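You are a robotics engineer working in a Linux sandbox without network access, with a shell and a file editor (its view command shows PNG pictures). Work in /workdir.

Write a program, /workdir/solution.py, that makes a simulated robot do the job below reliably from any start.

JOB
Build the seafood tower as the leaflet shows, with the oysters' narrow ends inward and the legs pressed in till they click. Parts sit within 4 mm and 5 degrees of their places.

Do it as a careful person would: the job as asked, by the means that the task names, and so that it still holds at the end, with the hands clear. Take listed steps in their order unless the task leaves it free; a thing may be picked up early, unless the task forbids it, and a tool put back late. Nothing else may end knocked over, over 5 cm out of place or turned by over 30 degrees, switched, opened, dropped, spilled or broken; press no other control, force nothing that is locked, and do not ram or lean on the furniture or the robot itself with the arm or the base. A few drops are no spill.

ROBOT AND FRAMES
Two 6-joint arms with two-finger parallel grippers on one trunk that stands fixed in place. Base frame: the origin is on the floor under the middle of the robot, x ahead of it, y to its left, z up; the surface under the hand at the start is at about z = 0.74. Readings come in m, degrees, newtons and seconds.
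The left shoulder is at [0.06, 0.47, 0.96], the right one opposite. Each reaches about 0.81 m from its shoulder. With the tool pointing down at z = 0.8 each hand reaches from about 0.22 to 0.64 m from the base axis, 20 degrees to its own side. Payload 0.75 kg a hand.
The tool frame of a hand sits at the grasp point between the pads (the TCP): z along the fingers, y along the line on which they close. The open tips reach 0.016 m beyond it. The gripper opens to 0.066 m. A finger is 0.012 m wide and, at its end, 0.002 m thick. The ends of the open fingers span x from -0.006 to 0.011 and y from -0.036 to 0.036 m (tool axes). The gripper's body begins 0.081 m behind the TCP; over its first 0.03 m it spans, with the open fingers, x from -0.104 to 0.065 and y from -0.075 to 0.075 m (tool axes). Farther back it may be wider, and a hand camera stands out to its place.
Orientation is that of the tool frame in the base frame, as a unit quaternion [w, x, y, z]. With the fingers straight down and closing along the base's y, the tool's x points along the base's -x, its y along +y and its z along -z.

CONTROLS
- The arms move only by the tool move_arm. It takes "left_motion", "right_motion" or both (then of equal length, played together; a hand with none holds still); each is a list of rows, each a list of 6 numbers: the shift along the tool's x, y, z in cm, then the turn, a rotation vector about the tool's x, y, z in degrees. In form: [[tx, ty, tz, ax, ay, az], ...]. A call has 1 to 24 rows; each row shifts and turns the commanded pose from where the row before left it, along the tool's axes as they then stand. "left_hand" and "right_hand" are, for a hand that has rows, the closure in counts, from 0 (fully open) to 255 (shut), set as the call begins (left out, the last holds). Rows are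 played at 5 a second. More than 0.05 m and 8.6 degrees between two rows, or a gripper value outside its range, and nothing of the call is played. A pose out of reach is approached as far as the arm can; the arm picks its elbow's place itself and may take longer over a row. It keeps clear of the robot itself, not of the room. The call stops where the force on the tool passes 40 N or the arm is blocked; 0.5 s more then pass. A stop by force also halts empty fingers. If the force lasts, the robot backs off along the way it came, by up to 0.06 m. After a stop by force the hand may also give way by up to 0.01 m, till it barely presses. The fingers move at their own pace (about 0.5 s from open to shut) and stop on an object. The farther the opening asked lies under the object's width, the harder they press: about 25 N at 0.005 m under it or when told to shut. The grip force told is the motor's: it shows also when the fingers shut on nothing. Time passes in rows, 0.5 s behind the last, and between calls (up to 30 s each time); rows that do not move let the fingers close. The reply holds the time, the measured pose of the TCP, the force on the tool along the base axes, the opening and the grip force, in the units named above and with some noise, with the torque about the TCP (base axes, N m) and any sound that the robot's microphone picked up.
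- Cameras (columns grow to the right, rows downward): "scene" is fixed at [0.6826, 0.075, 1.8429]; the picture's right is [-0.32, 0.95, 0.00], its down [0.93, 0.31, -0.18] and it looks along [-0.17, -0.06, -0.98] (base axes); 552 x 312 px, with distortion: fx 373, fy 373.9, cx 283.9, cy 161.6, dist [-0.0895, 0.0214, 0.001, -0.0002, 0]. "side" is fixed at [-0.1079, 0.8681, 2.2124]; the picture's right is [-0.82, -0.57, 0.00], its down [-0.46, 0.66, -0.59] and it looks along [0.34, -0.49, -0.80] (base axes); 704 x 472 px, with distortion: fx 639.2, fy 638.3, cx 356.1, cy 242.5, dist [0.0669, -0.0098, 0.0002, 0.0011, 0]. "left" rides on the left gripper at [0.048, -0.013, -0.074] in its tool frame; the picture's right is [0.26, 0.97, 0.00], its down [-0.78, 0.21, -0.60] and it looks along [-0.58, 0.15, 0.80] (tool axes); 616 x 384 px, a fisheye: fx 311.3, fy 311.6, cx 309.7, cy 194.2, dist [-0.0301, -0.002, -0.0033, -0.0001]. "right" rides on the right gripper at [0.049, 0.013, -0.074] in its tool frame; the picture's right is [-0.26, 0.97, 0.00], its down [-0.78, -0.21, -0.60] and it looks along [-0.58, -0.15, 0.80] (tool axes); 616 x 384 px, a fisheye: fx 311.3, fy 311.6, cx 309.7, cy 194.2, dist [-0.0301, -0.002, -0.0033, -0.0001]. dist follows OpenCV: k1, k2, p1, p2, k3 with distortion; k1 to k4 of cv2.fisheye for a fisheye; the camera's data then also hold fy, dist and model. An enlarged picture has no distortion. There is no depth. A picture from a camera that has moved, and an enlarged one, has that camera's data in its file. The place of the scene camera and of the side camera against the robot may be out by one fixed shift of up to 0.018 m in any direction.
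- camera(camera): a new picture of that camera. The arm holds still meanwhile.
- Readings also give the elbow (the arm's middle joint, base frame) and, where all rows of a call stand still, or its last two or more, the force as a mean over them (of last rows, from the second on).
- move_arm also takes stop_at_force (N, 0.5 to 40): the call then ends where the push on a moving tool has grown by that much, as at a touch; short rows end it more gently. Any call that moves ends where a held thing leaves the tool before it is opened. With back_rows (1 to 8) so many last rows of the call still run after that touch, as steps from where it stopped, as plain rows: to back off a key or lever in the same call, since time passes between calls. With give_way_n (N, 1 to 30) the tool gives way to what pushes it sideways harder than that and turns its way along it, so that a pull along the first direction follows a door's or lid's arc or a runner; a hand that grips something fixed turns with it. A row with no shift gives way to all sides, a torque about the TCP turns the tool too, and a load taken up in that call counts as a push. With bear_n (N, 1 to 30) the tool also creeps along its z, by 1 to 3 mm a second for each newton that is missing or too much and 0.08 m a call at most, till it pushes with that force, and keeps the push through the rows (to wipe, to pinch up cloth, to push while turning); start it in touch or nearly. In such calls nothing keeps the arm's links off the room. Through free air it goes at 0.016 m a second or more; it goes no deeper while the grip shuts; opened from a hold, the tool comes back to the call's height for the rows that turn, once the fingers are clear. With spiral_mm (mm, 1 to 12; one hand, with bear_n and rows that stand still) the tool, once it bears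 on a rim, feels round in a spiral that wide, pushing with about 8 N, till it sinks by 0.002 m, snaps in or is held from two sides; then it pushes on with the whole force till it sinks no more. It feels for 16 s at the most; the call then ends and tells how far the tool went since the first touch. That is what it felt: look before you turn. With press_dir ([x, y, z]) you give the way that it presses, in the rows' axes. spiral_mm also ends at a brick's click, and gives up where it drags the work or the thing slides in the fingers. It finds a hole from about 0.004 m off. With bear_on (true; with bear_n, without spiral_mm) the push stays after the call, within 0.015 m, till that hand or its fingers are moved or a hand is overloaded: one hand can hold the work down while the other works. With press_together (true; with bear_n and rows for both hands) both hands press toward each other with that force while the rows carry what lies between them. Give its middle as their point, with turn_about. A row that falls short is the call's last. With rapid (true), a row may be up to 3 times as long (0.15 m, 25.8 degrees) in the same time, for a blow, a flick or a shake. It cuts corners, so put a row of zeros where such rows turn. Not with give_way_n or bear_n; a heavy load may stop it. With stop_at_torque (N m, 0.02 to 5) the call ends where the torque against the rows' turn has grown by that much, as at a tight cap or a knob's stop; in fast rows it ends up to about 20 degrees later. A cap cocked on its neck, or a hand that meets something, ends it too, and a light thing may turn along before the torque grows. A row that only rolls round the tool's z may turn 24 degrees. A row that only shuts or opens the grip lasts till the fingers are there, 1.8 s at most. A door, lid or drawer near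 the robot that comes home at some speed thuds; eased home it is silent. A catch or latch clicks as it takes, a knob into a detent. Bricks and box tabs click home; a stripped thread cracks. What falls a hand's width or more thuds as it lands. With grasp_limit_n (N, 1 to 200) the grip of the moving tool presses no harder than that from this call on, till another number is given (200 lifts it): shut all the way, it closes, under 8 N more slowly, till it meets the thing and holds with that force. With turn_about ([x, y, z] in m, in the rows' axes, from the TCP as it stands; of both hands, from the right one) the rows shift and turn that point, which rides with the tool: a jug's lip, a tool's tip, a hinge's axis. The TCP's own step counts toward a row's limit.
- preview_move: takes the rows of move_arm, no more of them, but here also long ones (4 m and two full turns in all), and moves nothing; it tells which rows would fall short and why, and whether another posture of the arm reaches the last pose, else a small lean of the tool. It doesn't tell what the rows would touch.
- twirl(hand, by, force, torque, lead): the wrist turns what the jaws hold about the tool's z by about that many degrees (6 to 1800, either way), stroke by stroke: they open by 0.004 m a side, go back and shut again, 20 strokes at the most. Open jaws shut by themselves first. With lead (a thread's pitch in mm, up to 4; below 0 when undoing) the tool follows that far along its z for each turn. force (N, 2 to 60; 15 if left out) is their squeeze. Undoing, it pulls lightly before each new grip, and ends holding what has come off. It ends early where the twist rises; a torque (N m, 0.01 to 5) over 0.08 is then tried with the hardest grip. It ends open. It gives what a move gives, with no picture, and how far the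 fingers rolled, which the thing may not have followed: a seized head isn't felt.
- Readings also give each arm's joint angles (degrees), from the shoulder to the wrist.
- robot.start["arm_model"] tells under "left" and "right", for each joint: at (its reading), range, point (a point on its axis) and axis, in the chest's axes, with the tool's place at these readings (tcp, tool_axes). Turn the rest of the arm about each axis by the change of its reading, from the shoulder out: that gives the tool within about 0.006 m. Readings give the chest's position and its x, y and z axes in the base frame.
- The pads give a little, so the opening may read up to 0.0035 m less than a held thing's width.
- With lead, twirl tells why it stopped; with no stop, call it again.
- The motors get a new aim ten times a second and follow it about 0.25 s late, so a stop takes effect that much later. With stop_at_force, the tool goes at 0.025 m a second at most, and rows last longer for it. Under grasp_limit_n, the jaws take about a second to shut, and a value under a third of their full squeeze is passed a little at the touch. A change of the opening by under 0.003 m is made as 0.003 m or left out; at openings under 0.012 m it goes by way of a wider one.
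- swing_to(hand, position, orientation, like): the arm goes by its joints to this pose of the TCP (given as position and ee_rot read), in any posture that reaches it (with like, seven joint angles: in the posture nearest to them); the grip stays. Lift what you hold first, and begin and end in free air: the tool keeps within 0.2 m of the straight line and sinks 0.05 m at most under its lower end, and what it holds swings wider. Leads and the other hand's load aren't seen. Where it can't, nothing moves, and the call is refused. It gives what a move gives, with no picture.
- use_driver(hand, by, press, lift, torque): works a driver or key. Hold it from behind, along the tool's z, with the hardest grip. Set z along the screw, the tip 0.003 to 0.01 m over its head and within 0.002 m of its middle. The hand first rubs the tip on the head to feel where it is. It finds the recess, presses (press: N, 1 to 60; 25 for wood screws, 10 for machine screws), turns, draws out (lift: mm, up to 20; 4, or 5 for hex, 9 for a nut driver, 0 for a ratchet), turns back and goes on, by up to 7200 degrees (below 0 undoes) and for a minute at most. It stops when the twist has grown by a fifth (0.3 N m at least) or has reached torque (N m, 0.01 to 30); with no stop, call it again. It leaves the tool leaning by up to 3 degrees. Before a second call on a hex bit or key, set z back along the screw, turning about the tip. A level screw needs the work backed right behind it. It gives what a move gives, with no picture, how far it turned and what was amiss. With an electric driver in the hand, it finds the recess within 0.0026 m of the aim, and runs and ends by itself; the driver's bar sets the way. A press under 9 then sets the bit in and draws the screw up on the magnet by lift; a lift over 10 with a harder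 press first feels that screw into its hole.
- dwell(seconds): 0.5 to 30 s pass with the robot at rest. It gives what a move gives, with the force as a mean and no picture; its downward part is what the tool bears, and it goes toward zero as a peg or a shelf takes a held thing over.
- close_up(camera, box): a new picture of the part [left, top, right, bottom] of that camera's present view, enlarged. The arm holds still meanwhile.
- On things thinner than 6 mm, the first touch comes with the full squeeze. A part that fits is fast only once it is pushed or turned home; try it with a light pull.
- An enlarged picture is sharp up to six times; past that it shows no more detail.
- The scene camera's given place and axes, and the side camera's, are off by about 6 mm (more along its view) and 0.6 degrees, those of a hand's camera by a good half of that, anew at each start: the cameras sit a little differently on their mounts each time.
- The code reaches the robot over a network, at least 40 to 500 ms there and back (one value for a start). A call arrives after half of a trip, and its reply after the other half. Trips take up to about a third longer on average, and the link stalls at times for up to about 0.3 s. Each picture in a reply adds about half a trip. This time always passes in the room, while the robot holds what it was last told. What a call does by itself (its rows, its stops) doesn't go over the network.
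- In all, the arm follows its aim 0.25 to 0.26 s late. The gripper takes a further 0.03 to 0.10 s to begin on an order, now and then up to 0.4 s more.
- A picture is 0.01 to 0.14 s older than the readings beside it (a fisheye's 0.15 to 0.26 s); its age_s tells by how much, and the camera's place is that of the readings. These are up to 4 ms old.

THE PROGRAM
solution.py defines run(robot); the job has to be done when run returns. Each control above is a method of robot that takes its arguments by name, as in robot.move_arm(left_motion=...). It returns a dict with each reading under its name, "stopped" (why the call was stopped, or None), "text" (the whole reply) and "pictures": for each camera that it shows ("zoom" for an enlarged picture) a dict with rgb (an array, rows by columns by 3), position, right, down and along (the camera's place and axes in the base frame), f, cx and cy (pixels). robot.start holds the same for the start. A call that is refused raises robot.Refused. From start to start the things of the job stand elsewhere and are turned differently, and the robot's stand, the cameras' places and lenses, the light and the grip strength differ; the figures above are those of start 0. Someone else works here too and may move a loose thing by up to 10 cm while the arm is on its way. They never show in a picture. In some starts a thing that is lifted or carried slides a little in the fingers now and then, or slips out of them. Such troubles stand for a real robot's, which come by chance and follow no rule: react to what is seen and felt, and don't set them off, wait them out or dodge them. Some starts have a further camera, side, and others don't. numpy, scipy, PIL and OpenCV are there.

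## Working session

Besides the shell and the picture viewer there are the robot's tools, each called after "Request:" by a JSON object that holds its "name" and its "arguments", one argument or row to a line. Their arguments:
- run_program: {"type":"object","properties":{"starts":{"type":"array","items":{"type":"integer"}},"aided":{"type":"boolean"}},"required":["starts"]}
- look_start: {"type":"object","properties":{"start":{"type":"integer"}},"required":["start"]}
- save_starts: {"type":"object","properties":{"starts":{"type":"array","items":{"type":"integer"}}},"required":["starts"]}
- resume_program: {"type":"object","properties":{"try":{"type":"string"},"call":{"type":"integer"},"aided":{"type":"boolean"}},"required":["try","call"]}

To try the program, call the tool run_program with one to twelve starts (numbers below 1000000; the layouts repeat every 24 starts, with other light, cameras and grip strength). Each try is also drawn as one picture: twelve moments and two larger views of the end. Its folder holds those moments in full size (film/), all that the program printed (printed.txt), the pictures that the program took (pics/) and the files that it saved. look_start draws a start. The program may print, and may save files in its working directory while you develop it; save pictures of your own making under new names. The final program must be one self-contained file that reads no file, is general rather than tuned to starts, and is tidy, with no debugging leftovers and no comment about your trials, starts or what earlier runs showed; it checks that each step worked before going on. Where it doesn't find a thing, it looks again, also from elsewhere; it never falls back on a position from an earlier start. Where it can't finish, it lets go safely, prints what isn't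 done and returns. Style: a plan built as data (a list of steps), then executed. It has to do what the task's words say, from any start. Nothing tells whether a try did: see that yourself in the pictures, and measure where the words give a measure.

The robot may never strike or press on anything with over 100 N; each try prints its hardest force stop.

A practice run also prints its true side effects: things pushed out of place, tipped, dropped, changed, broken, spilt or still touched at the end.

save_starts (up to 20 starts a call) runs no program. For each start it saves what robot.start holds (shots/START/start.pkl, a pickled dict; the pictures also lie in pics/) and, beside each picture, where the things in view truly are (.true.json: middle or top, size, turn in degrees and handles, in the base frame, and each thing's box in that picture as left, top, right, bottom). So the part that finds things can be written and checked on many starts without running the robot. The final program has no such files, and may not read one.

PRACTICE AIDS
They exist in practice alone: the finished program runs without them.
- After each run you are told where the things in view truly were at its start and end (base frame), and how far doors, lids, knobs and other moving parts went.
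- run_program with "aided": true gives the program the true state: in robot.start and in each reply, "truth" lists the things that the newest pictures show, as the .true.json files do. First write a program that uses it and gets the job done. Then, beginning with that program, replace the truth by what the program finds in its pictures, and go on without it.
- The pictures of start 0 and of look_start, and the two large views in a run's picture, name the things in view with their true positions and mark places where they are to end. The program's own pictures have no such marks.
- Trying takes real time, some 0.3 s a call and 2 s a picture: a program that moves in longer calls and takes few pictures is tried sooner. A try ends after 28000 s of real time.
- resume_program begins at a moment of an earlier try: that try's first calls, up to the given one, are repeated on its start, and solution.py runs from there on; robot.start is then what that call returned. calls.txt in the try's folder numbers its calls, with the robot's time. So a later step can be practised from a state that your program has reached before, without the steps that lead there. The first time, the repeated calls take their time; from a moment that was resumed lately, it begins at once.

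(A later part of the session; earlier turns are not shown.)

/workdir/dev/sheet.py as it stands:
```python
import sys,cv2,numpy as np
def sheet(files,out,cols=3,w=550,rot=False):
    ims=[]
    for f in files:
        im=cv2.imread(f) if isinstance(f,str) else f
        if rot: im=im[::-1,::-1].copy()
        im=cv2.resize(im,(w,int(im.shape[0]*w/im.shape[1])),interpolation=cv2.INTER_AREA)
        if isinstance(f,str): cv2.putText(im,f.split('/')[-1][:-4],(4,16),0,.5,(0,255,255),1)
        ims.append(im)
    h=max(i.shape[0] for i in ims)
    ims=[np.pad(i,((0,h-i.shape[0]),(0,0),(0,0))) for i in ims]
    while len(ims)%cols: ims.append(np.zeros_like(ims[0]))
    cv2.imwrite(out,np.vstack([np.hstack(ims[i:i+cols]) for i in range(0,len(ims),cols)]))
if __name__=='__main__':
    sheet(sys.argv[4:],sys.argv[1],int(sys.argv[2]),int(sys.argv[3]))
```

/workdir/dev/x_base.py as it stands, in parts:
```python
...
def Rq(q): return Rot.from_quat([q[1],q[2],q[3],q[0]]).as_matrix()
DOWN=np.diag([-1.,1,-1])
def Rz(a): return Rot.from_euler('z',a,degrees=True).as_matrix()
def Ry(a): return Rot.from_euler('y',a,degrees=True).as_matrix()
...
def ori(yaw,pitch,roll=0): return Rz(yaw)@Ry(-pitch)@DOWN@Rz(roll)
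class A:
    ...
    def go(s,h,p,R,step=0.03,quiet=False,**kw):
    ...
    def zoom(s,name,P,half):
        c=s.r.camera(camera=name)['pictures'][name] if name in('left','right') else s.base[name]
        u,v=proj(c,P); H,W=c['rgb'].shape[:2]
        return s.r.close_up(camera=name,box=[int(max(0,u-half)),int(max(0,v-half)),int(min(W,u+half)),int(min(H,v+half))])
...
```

View /workdir/viz/a.png

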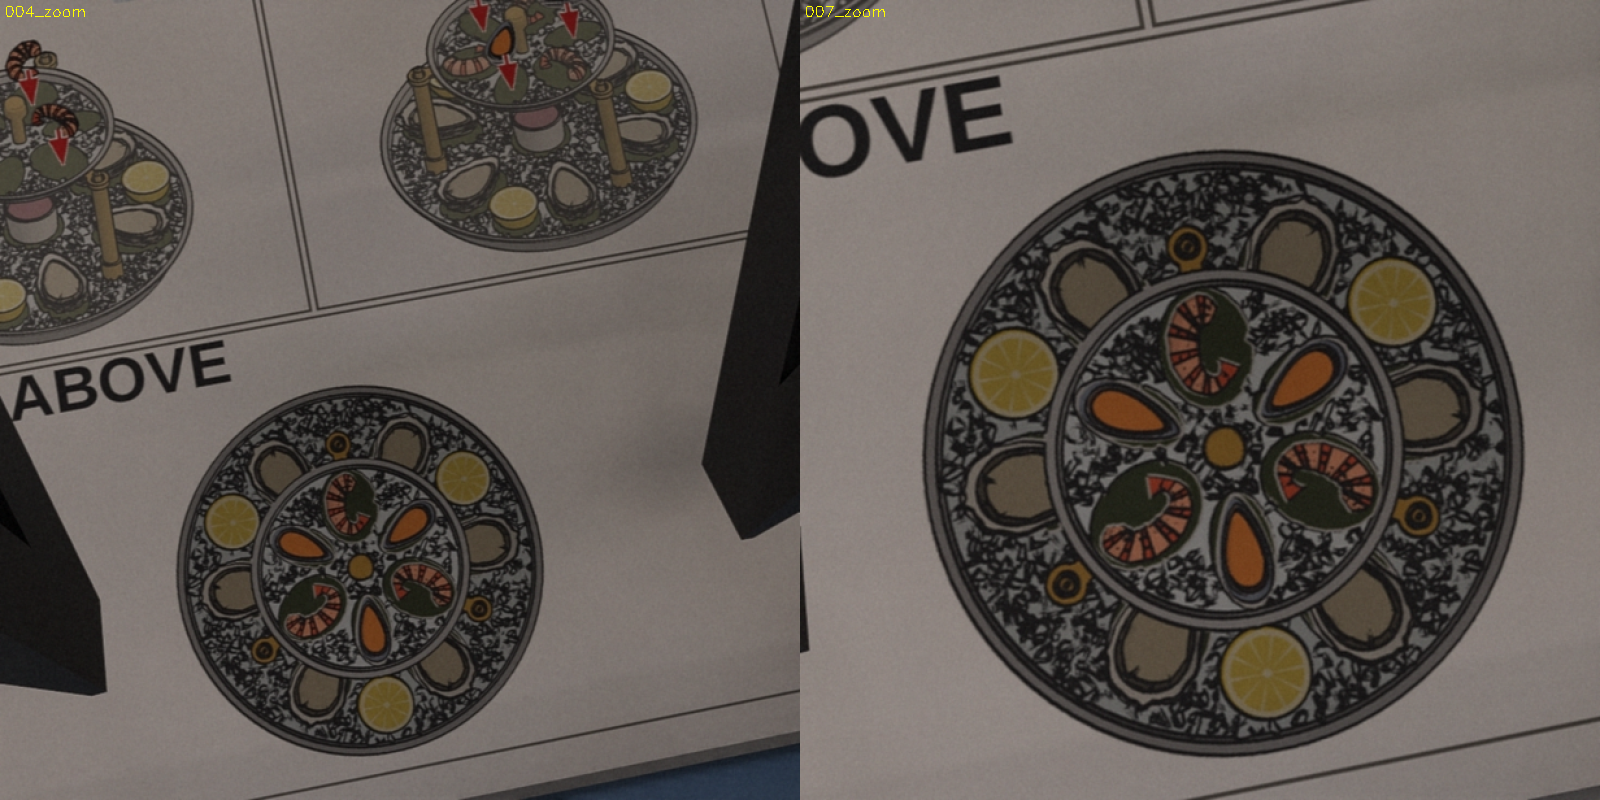

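View /workdir/viz/b.png

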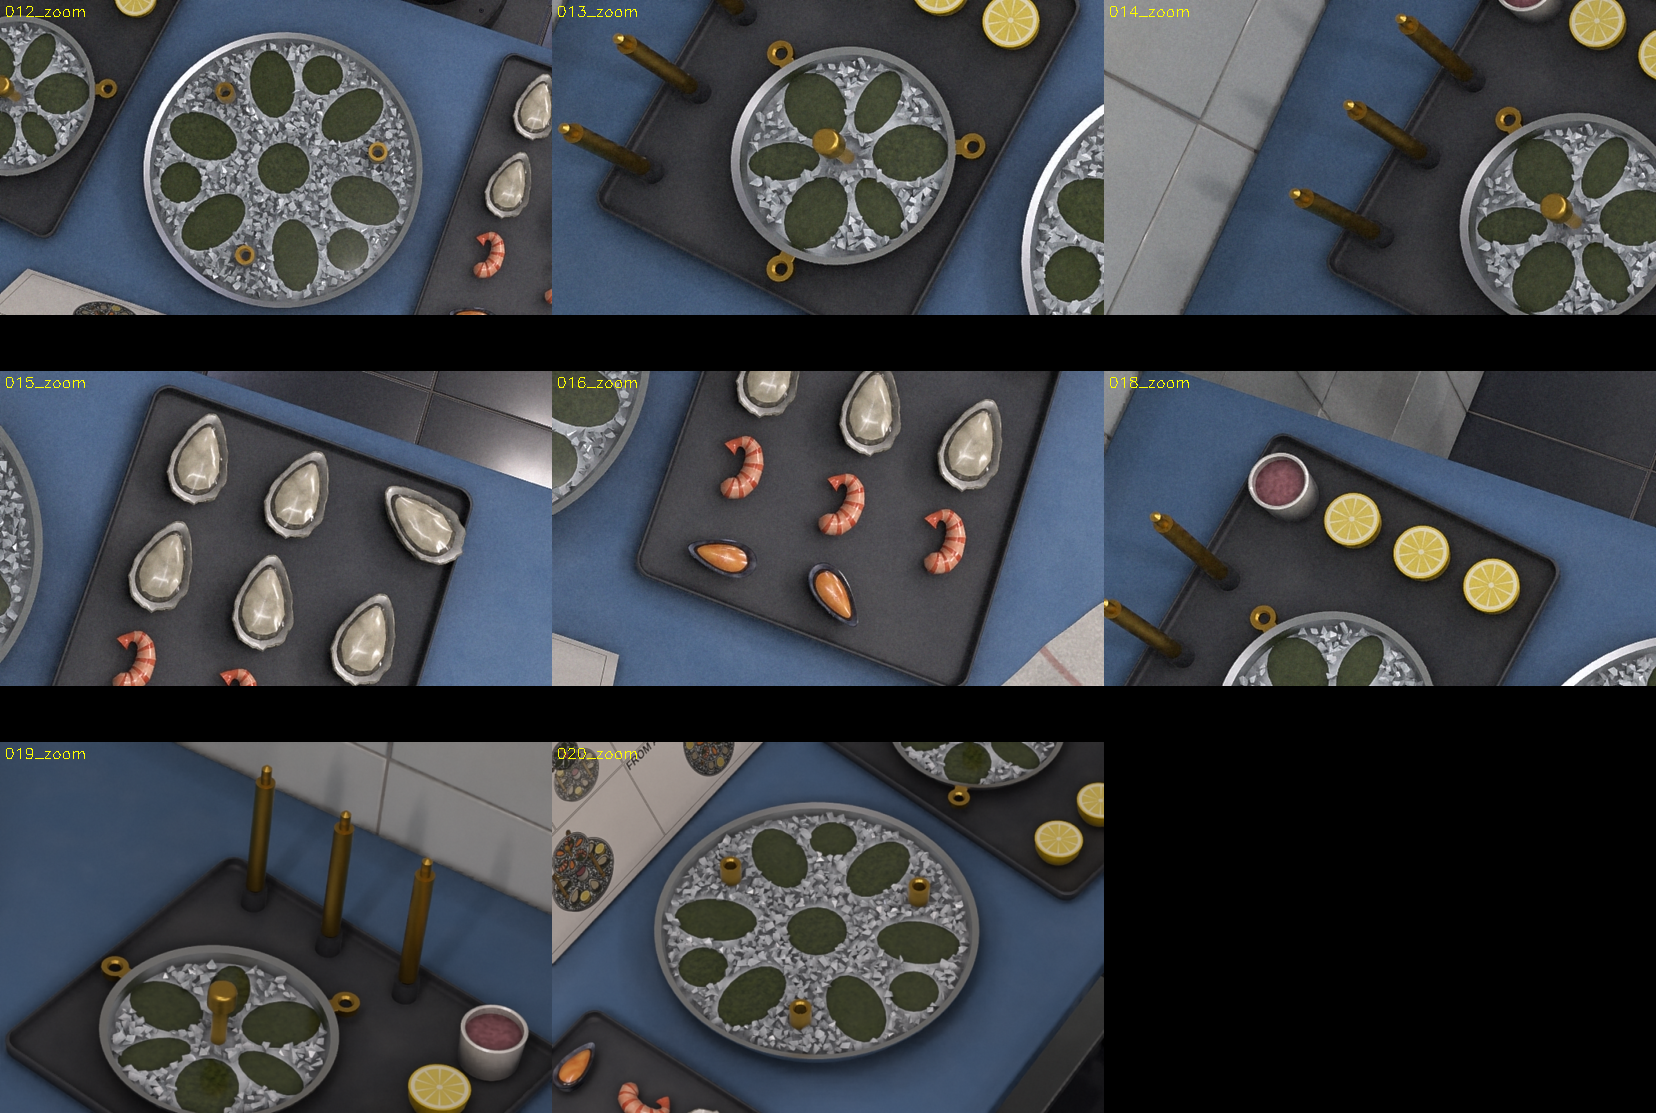

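```bash
cd /workdir; cat > dev/x_kin.py <<'E'
import pickle
SH={'left':np.array([0.06,0.47,0.96]),'right':np.array([0.06,-0.47,0.96])}
L1=np.hypot(0.3,0.06); A1=np.arctan2(0.06,0.3); L2=0.3; L3=0.1997
def rz(a):
    c,s=np.cos(a),np.sin(a); return np.array([[c,-s,0],[s,c,0],[0,0,1.]])
def ry(a):
    c,s=np.cos(a),np.sin(a); return np.array([[c,0,s],[0,1.,0],[-s,0,c]])
SG={'left':np.array([-1,1,1,-1,1,-1.]),'right':np.ones(6)}
def fk(h,q):
    q=np.asarray(q)*SG[h]
    R=rz(q[0]); p=SH[h]+R@ry(q[1]+A1)@[0,0,L1]
    R=R@ry(q[1]+q[2]); p=p+R[:,2]*L2
    R=R@rz(q[3])@ry(q[4])@rz(q[5])
    return p+R[:,2]*L3,R
def ik(h,p,R):
    w=p-R[:,2]*L3-SH[h]; d=np.linalg.norm(w)
    if d>L1+L2: return None
    q0=np.arctan2(w[1],w[0]); bend=np.arccos((d*d-L1*L1-L2*L2)/(2*L1*L2))
    a=np.arctan2(np.hypot(w[0],w[1]),w[2])-np.arctan2(L2*np.sin(bend),L1+L2*np.cos(bend))
    q1=a-A1; q2=bend+A1
    M=(rz(q0)@ry(q1+q2)).T@R
    return np.array([q0,q1,q2,np.arctan2(M[1,2],M[0,2]),np.arccos(np.clip(M[2,2],-1,1)),np.arctan2(M[2,1],-M[2,0])])*SG[h]
def qread(r,h): return np.radians(np.delete(r[h+'_joint angles'],2))
class Rec:
    Refused=Exception
    def __init__(s,r): s.r=r; s.start=r.start; s.log=[('start',{},dict(r.start))]; s.Refused=r.Refused
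    def __getattr__(s,n):
        f=getattr(s.r,n)
        def g(**k):
            o=f(**k); s.log.append((n,k,dict(o))); return o
        return g
    def note(s,n,o): s.log.append((n,{},o))
    def save(s): pickle.dump(s.log,open('log.pkl','wb'))
E
cat dev/x_base.py dev/x_kin.py > dev/kin.py
python3 -c "
import sys; sys.path.insert(0,'dev')
from kin import *
for s in range(4):
  d=pickle.load(open(f'shots/{s}/start.pkl','rb'))
  for h in SH:
    q=np.radians(np.delete(d['arm_model'][h]['at'],2)); p,R=fk(h,q)
    print(h,(p-d[h+'_position'])*1000,np.degrees(Rot.from_matrix(R.T@Rq(d[h+'_ee_rot'])).as_rotvec()),np.degrees(ik(h,np.array(d[h+'_position']),Rq(d[h+'_ee_rot']))-q),d['chest position'])
    c=d['pictures'][h]; Rc=np.array([c['right'],c['down'],c['along']]).T; Rt=Rq(d[h+'_ee_rot'])
    print('   cam',Rt.T@(c['position']-d[h+'_position']),(Rt.T@Rc).T.ravel(),c['f'],c['cx'],c['cy'],c['dist'])
"
cat dev/kin.py > solution.py; cat >> solution.py <<'E'
def run(robot):
    robot=Rec(robot); a=A(robot)
    C=np.array([t for t in robot.start['truth'] if t['name']=='large ice platter'][0]['centre'])
    rng=np.random.default_rng(1)
    a.go('left',[0.25,0.45,1.05],ori(0,0)); a.go('right',[0.25,-0.45,1.05],ori(0,0))
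    a.zoom('scene',C,58); a.zoom('side',C,70)
    for h,sg in(('right',1),('left',-1)):
        n=0
        while n<26:
            p=C+[rng.uniform(-.17,.08),rng.uniform(-.15,.15),rng.uniform(0.07,0.2)]
            R=Rz(sg*45+rng.uniform(-40,40))@Ry(-rng.uniform(-10,35))@DOWN@Rz(rng.uniform(-1,1)*(110 if n%2 else 30))
            q=ik(h,p,R)
            if q is None or q[2]<np.radians(32) or abs(q[5])>2.6: continue
            cam=p+R@[0.048,0,-0.074]; al=R@[-0.58,-0.15*sg,0.8]
            if al[2]>-0.55: continue
            hit=cam+al*(0.76-cam[2])/al[2]
            v=(C-cam)/np.linalg.norm(C-cam)
            if v@al<0.9 or (p+R@[-0.104,0,-0.081])[2]<0.84 or (p+R@[0.065,0,-0.081])[2]<0.84: continue
            n+=1
            a.go(h,p,R,quiet=True); robot.note('cmd',(h,p,R))
            robot.dwell(seconds=0.5)
            robot.camera(camera=h)
        a.go(h,[0.3,-0.3*sg,1.0],ori(0,0)); a.go(h,[0.25,-0.45*sg,1.05],ori(0,0))
    robot.save()
E
```

```text
left [ 0.2734 -0.2257 -0.1439] [-0.0476 -0.0928  0.0061] [ 0.0476 -0.0987  0.1132 -0.0967 -0.0516  0.0466] [-0.0001, 0.0002, 0.9599]
   cam [ 0.0493 -0.0131 -0.073 ] [ 0.2572  0.9664  0.     -0.7755  0.2064 -0.5968 -0.5768  0.1534  0.8024] 311.3 309.7 194.2 [-0.0301 -0.002  -0.0033 -0.0001]
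right [ 0.1273  0.6212 -0.2063] [-0.0273 -0.059   0.0276] [-0.041  -0.1482  0.1723 -0.0202 -0.0862 -0.0119] [-0.0001, 0.0002, 0.9599]
   cam [ 0.0486  0.0128 -0.0739] [-0.256   0.9667 -0.0006 -0.7751 -0.2056 -0.5974 -0.5776 -0.1524  0.802 ] 311.3 309.7 194.2 [-0.0301 -0.002  -0.0033 -0.0001]
left [ 0.0383 -0.4334 -0.1136] [ 0.0342 -0.1015  0.0148] [ 0.0103 -0.1885  0.291  -0.0748 -0.1805 -0.0197] [0.0001, 0.0, 0.9601]
   cam [ 0.0471 -0.0128 -0.0728] [ 0.2571  0.9663 -0.0001 -0.7759  0.2064 -0.5961 -0.5761  0.1532  0.8028] 311.3 309.7 194.2 [-0.0301 -0.002  -0.0033 -0.0001]
right [0.3919 0.046  0.1135] [ 0.0488 -0.0173  0.0467] [ 0.0327 -0.077   0.125  -0.051  -0.0533  0.0829] [0.0001, 0.0, 0.9601]
   cam [ 0.0485  0.0134 -0.0739] [-0.256   0.9667 -0.0006 -0.7753 -0.2057 -0.5971 -0.5773 -0.1525  0.8021] 311.3 309.7 194.2 [-0.0301 -0.002  -0.0033 -0.0001]
left [ 0.0792 -0.4632 -0.1535] [-0.0255  0.0138  0.026 ] [-0.0275 -0.0654  0.0666 -0.0059  0.0273 -0.0526] [0.0001, -0.0001, 0.9599]
   cam [ 0.0487 -0.0139 -0.0727] [ 0.2574  0.9663  0.0011 -0.7744  0.2071 -0.598  -0.578   0.1532  0.8015] 311.3 309.7 194.2 [-0.0301 -0.002  -0.0033 -0.0001]
right [0.2007 0.4043 0.0611] [0.032  0.0048 0.0386] [-0.0062 -0.0663  0.1017 -0.0169 -0.0078  0.033 ] [0.0001, -0.0001, 0.9599]
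   cam [ 0.0483  0.0128 -0.0742] [-0.2558  0.9667 -0.0002 -0.7749 -0.2052 -0.5978 -0.578  -0.1527  0.8016] 311.3 309.7 194.2 [-0.0301 -0.002  -0.0033 -0.0001]
left [-0.0356 -0.1892 -0.2704] [-0.0541 -0.0346  0.0403] [ 0.0077 -0.0229 -0.02   -0.0644  0.0527 -0.0206] [-0.0, 0.0001, 0.9598]
   cam [ 0.048  -0.0119 -0.0725] [ 0.257   0.9664  0.0023 -0.7755  0.2077 -0.5962 -0.5767  0.1515  0.8029] 311.3 309.7 194.2 [-0.0301 -0.002  -0.0033 -0.0001]
right [ 0.1968  0.5393 -0.0158] [ 0.0229 -0.0543 -0.0102] [ 0.0009 -0.1206  0.1603 -0.0565 -0.0568 -0.0112] [-0.0, 0.0001, 0.9598]
   cam [ 0.0489  0.0135 -0.0741] [-0.2575  0.9663  0.0007 -0.7756 -0.2063 -0.5967 -0.5764 -0.1543  0.8024] 311.3 309.7 194.2 [-0.0301 -0.002  -0.0033 -0.0001]
```

Request:
{"name": "run_program", "arguments": {
  "starts": [4,8,9],
  "aided": true
}}

```text
start 4: the program ran to its end; ended at 203 s after 164 calls; force stops 0; side effects: none; picture: runs/006_start4/film.png
truly, at the start (base frame, m): large ice platter middle [0.434, -0.056, 0.76], turned -90.0 degrees; oyster middle [0.325, 0.36, 0.755], turned 4.0 degrees; oyster middle [0.323, 0.277, 0.755], turned -8.0 degrees; oyster middle [0.321, 0.194, 0.755], turned 2.0 degrees; oyster middle [0.417, 0.358, 0.755], turned -5.0 degrees; oyster middle [0.415, 0.275, 0.755], turned 7.0 degrees; oyster middle [0.413, 0.192, 0.755], turned -4.0 degrees; lemon half middle [0.335, -0.272, 0.755], turned -90.0 degrees; lemon half middle [0.335, -0.338, 0.755], turned -90.0 degrees; lemon half middle [0.324, -0.403, 0.755], turned 1.0 degrees; sauce pot middle [0.335, -0.47, 0.761], turned -90.0 degrees; small ice dish middle [0.505, -0.34, 0.777], turned -90.0 degrees; prawn middle [0.497, 0.358, 0.752], turned 5.0 degrees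; mussel middle [0.563, 0.354, 0.753], turned -7.0 degrees; prawn middle [0.495, 0.275, 0.752], turned -6.0 degrees; mussel middle [0.689, 0.188, 0.749], turned -177.0 degrees
truly, at the end (base frame, m): large ice platter middle [0.434, -0.056, 0.76], turned -90.0 degrees; oyster middle [0.325, 0.36, 0.755], turned 4.0 degrees; oyster middle [0.323, 0.277, 0.755], turned -8.0 degrees; oyster middle [0.321, 0.194, 0.755], turned 2.0 degrees; oyster middle [0.417, 0.358, 0.755], turned -5.0 degrees; oyster middle [0.415, 0.275, 0.755], turned 7.0 degrees; oyster middle [0.413, 0.192, 0.755], turned -4.0 degrees; lemon half middle [0.335, -0.272, 0.755], turned -90.0 degrees; lemon half middle [0.335, -0.338, 0.755], turned -90.0 degrees; lemon half middle [0.324, -0.403, 0.755], turned 1.0 degrees; sauce pot middle [0.335, -0.47, 0.761], turned -90.0 degrees; small ice dish middle [0.505, -0.34, 0.777], turned -90.0 degrees; prawn middle [0.497, 0.358, 0.752], turned 5.0 degrees; mussel middle [0.563, 0.354, 0.753], turned -7.0 degrees; prawn middle [0.495, 0.275, 0.752], turned -6.0 degrees; mussel middle [0.689, 0.188, 0.749], turned -177.0 degrees
left cmd [0.25 0.45 1.05] err [-0.4 -1.8 -1.8] [-0.69 -0.11  0.34] None [2.0, -0.3, 1.7]
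right cmd [ 0.25 -0.45  1.05] err [0.4 0.1 0. ] [ 0.69 -0.34 -0.23] None [2.3, 0.5, 1.2]
right cmd [ 0.3 -0.3  1. ] err [0.5 4.2 1.3] [ 0.23 -0.23 -0.11] None [2.8, 2.5, 0.1]
right cmd [ 0.25 -0.45  1.05] err [0.6 2.6 0.1] [ 0.57 -0.34 -0.11] None [1.9, 1.0, 2.7]
left cmd [0.3 0.3 1. ] err [ 0.1 -3.1 -1.4] [-0.46  0.34  0.11] None [2.0, -1.7, 1.6]
left cmd [0.25 0.45 1.05] err [ 1.5 -0.8 -1.2] [-0.8   0.11  0.  ] None [2.5, -0.3, 1.3]

start 8: the program ran to its end; ended at 197 s after 164 calls; force stops 0; side effects: none; picture: runs/006_start8/film.png
truly, at the start (base frame, m): large ice platter middle [0.393, -0.053, 0.76], turned -91.0 degrees; oyster middle [0.282, 0.349, 0.755], turned 7.0 degrees; oyster middle [0.285, 0.266, 0.755], turned -5.0 degrees; oyster middle [0.289, 0.183, 0.755], turned 5.0 degrees; oyster middle [0.374, 0.352, 0.755], turned -2.0 degrees; oyster middle [0.377, 0.269, 0.755], turned 10.0 degrees; oyster middle [0.38, 0.187, 0.755], turned -1.0 degrees; lemon half middle [0.285, -0.272, 0.755], turned -90.0 degrees; lemon half middle [0.285, -0.338, 0.755], turned -90.0 degrees; lemon half middle [0.285, -0.404, 0.755], turned -90.0 degrees; sauce pot middle [0.285, -0.47, 0.761], turned -90.0 degrees; small ice dish middle [0.455, -0.34, 0.777], turned -90.0 degrees; prawn middle [0.453, 0.358, 0.752], turned 8.0 degrees; mussel middle [0.653, 0.249, 0.749], turned -141.0 degrees; prawn middle [0.457, 0.275, 0.752], turned -3.0 degrees; mussel middle [0.614, 0.385, 0.749], turned -109.0 degrees
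truly, at the end (base frame, m): large ice platter middle [0.393, -0.053, 0.76], turned -91.0 degrees; oyster middle [0.282, 0.349, 0.755], turned 7.0 degrees; oyster middle [0.285, 0.266, 0.755], turned -5.0 degrees; oyster middle [0.289, 0.183, 0.755], turned 5.0 degrees; oyster middle [0.374, 0.352, 0.755], turned -2.0 degrees; oyster middle [0.377, 0.269, 0.755], turned 10.0 degrees; oyster middle [0.38, 0.187, 0.755], turned -1.0 degrees; lemon half middle [0.285, -0.272, 0.755], turned -90.0 degrees; lemon half middle [0.285, -0.338, 0.755], turned -90.0 degrees; lemon half middle [0.285, -0.404, 0.755], turned -90.0 degrees; sauce pot middle [0.285, -0.47, 0.761], turned -90.0 degrees; small ice dish middle [0.455, -0.34, 0.777], turned -90.0 degrees; prawn middle [0.453, 0.358, 0.752], turned 8.0 degrees; mussel middle [0.653, 0.249, 0.749], turned -141.0 degrees; prawn middle [0.457, 0.275, 0.752], turned -3.0 degrees; mussel middle [0.614, 0.385, 0.749], turned -109.0 degrees
left cmd [0.25 0.45 1.05] err [-0.1 -1.5 -1. ] [-0.69 -0.11  0.34] None [2.0, -0.1, 1.9]
right cmd [ 0.25 -0.45  1.05] err [ 2.1  1.3 -1.4] [ 1.03 -0.46 -0.11] None [2.0, -1.0, 1.7]
right cmd [ 0.3 -0.3  1. ] err [-0.9  4.6 -0.7] [ 0.46 -0.23 -0.69] None [2.7, 2.3, -0.1]
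right cmd [ 0.25 -0.45  1.05] err [-0.2  2.9  0. ] [ 1.03 -0.34 -0.34] None [2.7, 0.8, 0.8]
left cmd [0.3 0.3 1. ] err [ 1.3 -1.7 -1.4] [-0.46  0.34 -1.03] None [1.8, -2.3, 1.5]
left cmd [0.25 0.45 1.05] err [ 3.1  1.4 -0.5] [-0.69 -0.11 -0.11] None [2.0, -0.2, 1.7]

start 9: the program ran to its end; ended at 215 s after 164 calls; force stops 0; side effects: none; picture: runs/006_start9/film.png
truly, at the start (base frame, m): large ice platter middle [0.398, -0.05, 0.76], turned -90.0 degrees; oyster middle [0.276, 0.323, 0.755], turned 17.0 degrees; oyster middle [0.293, 0.242, 0.755], turned 5.0 degrees; oyster middle [0.311, 0.16, 0.755], turned 15.0 degrees; oyster middle [0.366, 0.342, 0.755], turned 8.0 degrees; oyster middle [0.383, 0.261, 0.755], turned 20.0 degrees; oyster middle [0.401, 0.18, 0.755], turned 9.0 degrees; lemon half middle [0.295, -0.274, 0.755], turned -94.0 degrees; lemon half middle [0.291, -0.34, 0.755], turned -94.0 degrees; lemon half middle [0.287, -0.405, 0.755], turned -94.0 degrees; sauce pot middle [0.282, -0.471, 0.761], turned -94.0 degrees; small ice dish middle [0.46, -0.353, 0.777], turned -94.0 degrees; prawn middle [0.443, 0.361, 0.753], turned 18.0 degrees; mussel middle [0.509, 0.372, 0.753], turned 6.0 degrees; prawn middle [0.461, 0.279, 0.753], turned 7.0 degrees; mussel middle [0.614, 0.318, 0.749], turned -23.0 degrees
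truly, at the end (base frame, m): large ice platter middle [0.398, -0.05, 0.76], turned -90.0 degrees; oyster middle [0.276, 0.323, 0.755], turned 17.0 degrees; oyster middle [0.293, 0.242, 0.755], turned 5.0 degrees; oyster middle [0.311, 0.16, 0.755], turned 15.0 degrees; oyster middle [0.366, 0.342, 0.755], turned 8.0 degrees; oyster middle [0.383, 0.261, 0.755], turned 20.0 degrees; oyster middle [0.401, 0.18, 0.755], turned 9.0 degrees; lemon half middle [0.295, -0.274, 0.755], turned -94.0 degrees; lemon half middle [0.291, -0.34, 0.755], turned -94.0 degrees; lemon half middle [0.287, -0.405, 0.755], turned -94.0 degrees; sauce pot middle [0.282, -0.471, 0.761], turned -94.0 degrees; small ice dish middle [0.46, -0.353, 0.777], turned -94.0 degrees; prawn middle [0.443, 0.361, 0.753], turned 18.0 degrees; mussel middle [0.509, 0.372, 0.754], turned 6.0 degrees; prawn middle [0.461, 0.279, 0.753], turned 7.0 degrees; mussel middle [0.614, 0.318, 0.749], turned -23.0 degrees
left cmd [0.25 0.45 1.05] err [-0.8 -1.5 -1.4] [-0.8   0.11  0.34] None [2.5, -0.3, 1.5]
right cmd [ 0.25 -0.45  1.05] err [ 0.9  1.  -0.8] [ 0.69 -0.46 -0.11] None [2.0, 0.2, 1.0]
right cmd [ 0.3 -0.3  1. ] err [0.8 2.8 1.1] [ 0.46 -0.23 -0.57] None [2.4, 2.7, 1.1]
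right cmd [ 0.25 -0.45  1.05] err [-0.3  2.3  0.4] [ 0.92 -0.34 -0.57] None [2.8, 0.4, 1.6]
left cmd [0.3 0.3 1. ] err [ 1.5 -2.2 -3. ] [-0.46  0.46 -0.69] None [2.5, -1.5, 0.1]
left cmd [0.25 0.45 1.05] err [ 1.3 -0.1 -1.3] [-1.03  0.34  0.11] None [1.4, 0.1, 1.7]
```

```bash
ls /workdir/runs/ /workdir/runs/*start4
```

```text
/workdir/runs/:
003_start0
004_start0
005_start0
006_start4
006_start8
006_start9

/workdir/runs/006_start4:
calls.txt
film
film.png
log.pkl
pics
printed.txt
solution.py
```

```bash
cd /workdir; python3 -c "
import sys; sys.path.insert(0,'dev')
from sheet import *
import pickle
ims=[]
for s in (4,8,9):
    L=pickle.load(open(f'runs/006_start{s}/log.pkl','rb'))
    P=[o['pictures'][k['camera']]['rgb'][:,:,::-1] for n,k,o in L if n=='camera']
    ims+=[P[1],P[6],P[30]]
sheet(ims,'viz/a.png',3,560)"
```

```text
(no output)
```

View /workdir/viz/a.png

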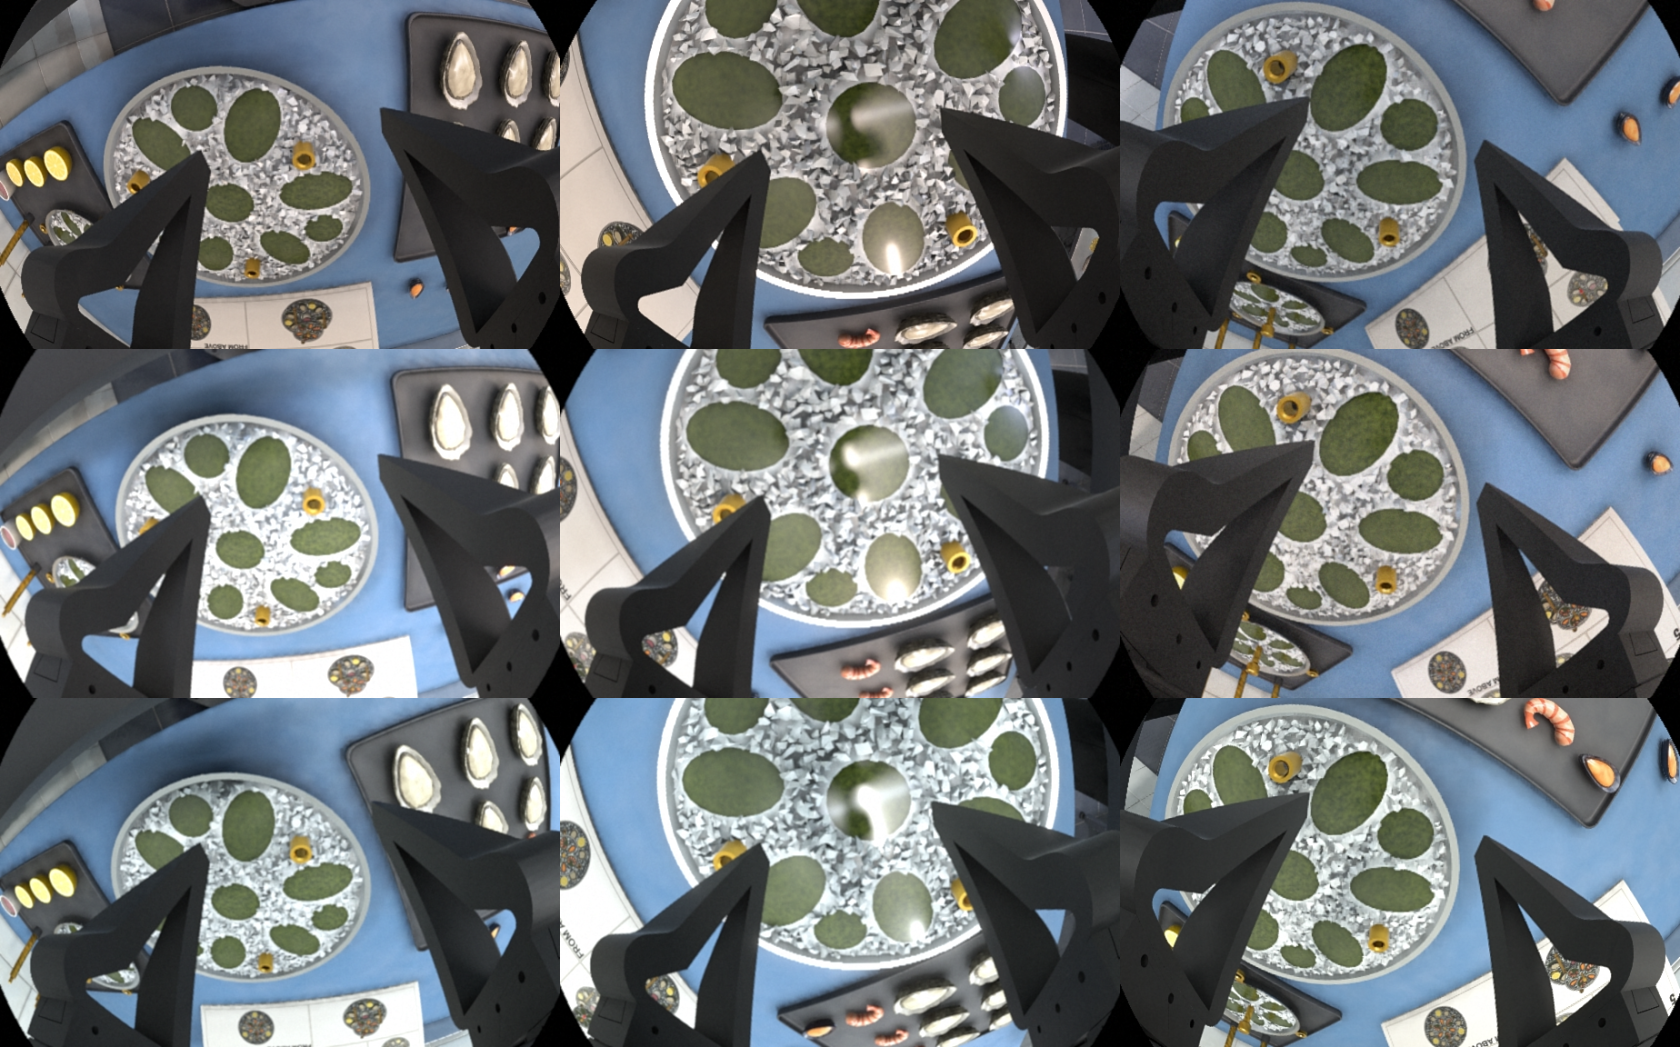

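```bash
cd /workdir; cat > dev/vis0.py <<'E'
import numpy as np, cv2, pickle, json
from scipy.spatial.transform import Rotation as Rot
class View:
    def __init__(s,c):
        s.c=c; s.rgb=c['rgb']; s.p=np.array(c['position'],float)
        R=np.array([c['right'],c['down'],c['along']],float).T
        u,_,vt=np.linalg.svd(R); s.R=u@vt
        s.f=np.array([c['f'],c.get('fy',c['f'])]); s.o=np.array([c['cx'],c['cy']]); s.model=c.get('model'); s.k=c.get('dist')
    def pix(s,X):
        X=np.asarray(X,float); k=s.k
        if s.model=='fisheye':
            r=np.hypot(X[...,0],X[...,1])+1e-12; th=np.arctan2(r,X[...,2]); t=th*th
            xy=X[...,:2]*(th*(1+t*(k[0]+t*(k[1]+t*(k[2]+t*k[3]))))/r)[...,None]
        else:
            xy=X[...,:2]/np.maximum(X[...,2:],1e-6)
            if k is not None:
                x,y=xy[...,0],xy[...,1]; t=x*x+y*y; g=1+t*(k[0]+t*(k[1]+t*k[4]))
                xy=np.stack([x*g+2*k[2]*x*y+k[3]*(t+2*x*x),y*g+k[2]*(t+2*y*y)+2*k[3]*x*y],-1)
        return xy*s.f+s.o
    def proj(s,P): return s.pix((np.asarray(P)-s.p)@s.R)
    def dirs(s,uv):
        xy=(np.asarray(uv,float)-s.o)/s.f; k=s.k
        if s.model=='fisheye':
            r=np.linalg.norm(xy,axis=-1)+1e-12; th=r.copy()
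            for _ in range(8):
                t=th*th; th=r/(1+t*(k[0]+t*(k[1]+t*(k[2]+t*k[3]))))
            return np.concatenate([xy*(np.sin(th)/r)[...,None],np.cos(th)[...,None]],-1)
        d=np.concatenate([xy,np.ones_like(xy[...,:1])],-1)
        if k is not None:
            for _ in range(8): d[...,:2]+=xy-(s.pix(d)-s.o)/s.f
        return d/np.linalg.norm(d,axis=-1,keepdims=True)
    def onplane(s,uv,z):
        d=s.dirs(uv)@s.R.T; return s.p+d*((z-s.p[2])/d[...,2])[...,None]
    def ortho(s,c,z,half,res,yaw=0):
        g=(np.arange(int(2*half/res))+.5)*res-half; X,Y=np.meshgrid(g,-g); ca,sa=np.cos(yaw),np.sin(yaw)
        P=np.stack([c[0]+ca*X-sa*Y,c[1]+sa*X+ca*Y,np.full_like(X,z)],-1); uv=s.proj(P).astype(np.float32)
        return cv2.remap(s.rgb,uv[...,0],uv[...,1],cv2.INTER_CUBIC)
def loadview(f):
    c=json.load(open(f[:-4]+'.json')); c['rgb']=cv2.imread(f)[:,:,::-1].copy(); return View(c)
E
python3 -c "
import sys; sys.path.insert(0,'dev')
from vis0 import *
L=pickle.load(open('runs/006_start4/log.pkl','rb'))
v=View([o for n,k,o in L if n=='close_up'][0]['pictures']['zoom'])
im=v.ortho([0.434,-0.056],0.757,0.18,0.0004)
g=im.astype(float); m=((g[...,1]-g[...,2])/(g[...,1]+g[...,2]+1)>0.06)&(g[...,1]>g[...,0])
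m=cv2.morphologyEx(m.astype(np.uint8),cv2.MORPH_OPEN,np.ones((5,5)))
E=[cv2.fitEllipse(cv2.convexHull(c)) for c in cv2.findContours(m,0,1)[0] if len(c)>100]
c=np.mean([e[0] for e in E],0); print(c)
for e in E: d=(e[0]-c)*0.4; print(np.round([np.hypot(*d),np.degrees(np.arctan2(-d[1],d[0])),e[1][0]*.4,e[1][1]*.4,90-e[2]],1))
cv2.imwrite('viz/a.png',im[:,:,::-1])"
```

```text
[455.74569092 479.21370392]
[ 1.116e+02 -6.040e+01  4.490e+01  4.520e+01  1.000e-01]
[ 94.8 -90.5  49.   76.5  89.6]
[ 94.9 -30.3  48.8  76.6 -30.1]
[  95.1 -150.6   48.7   76.8   29.3]
[112.1 179.6  44.2  44.6   1.9]
[ 1.000e-01  1.381e+02  5.560e+01  5.580e+01 -8.770e+01]
[94.9 29.5 48.6 76.2 29.7]
[ 94.5 149.6  48.6  74.9 -30.5]
[111.9  59.5  44.4  44.6 -20.3]
[94.8 89.5 48.8 76.3 89.5]
```

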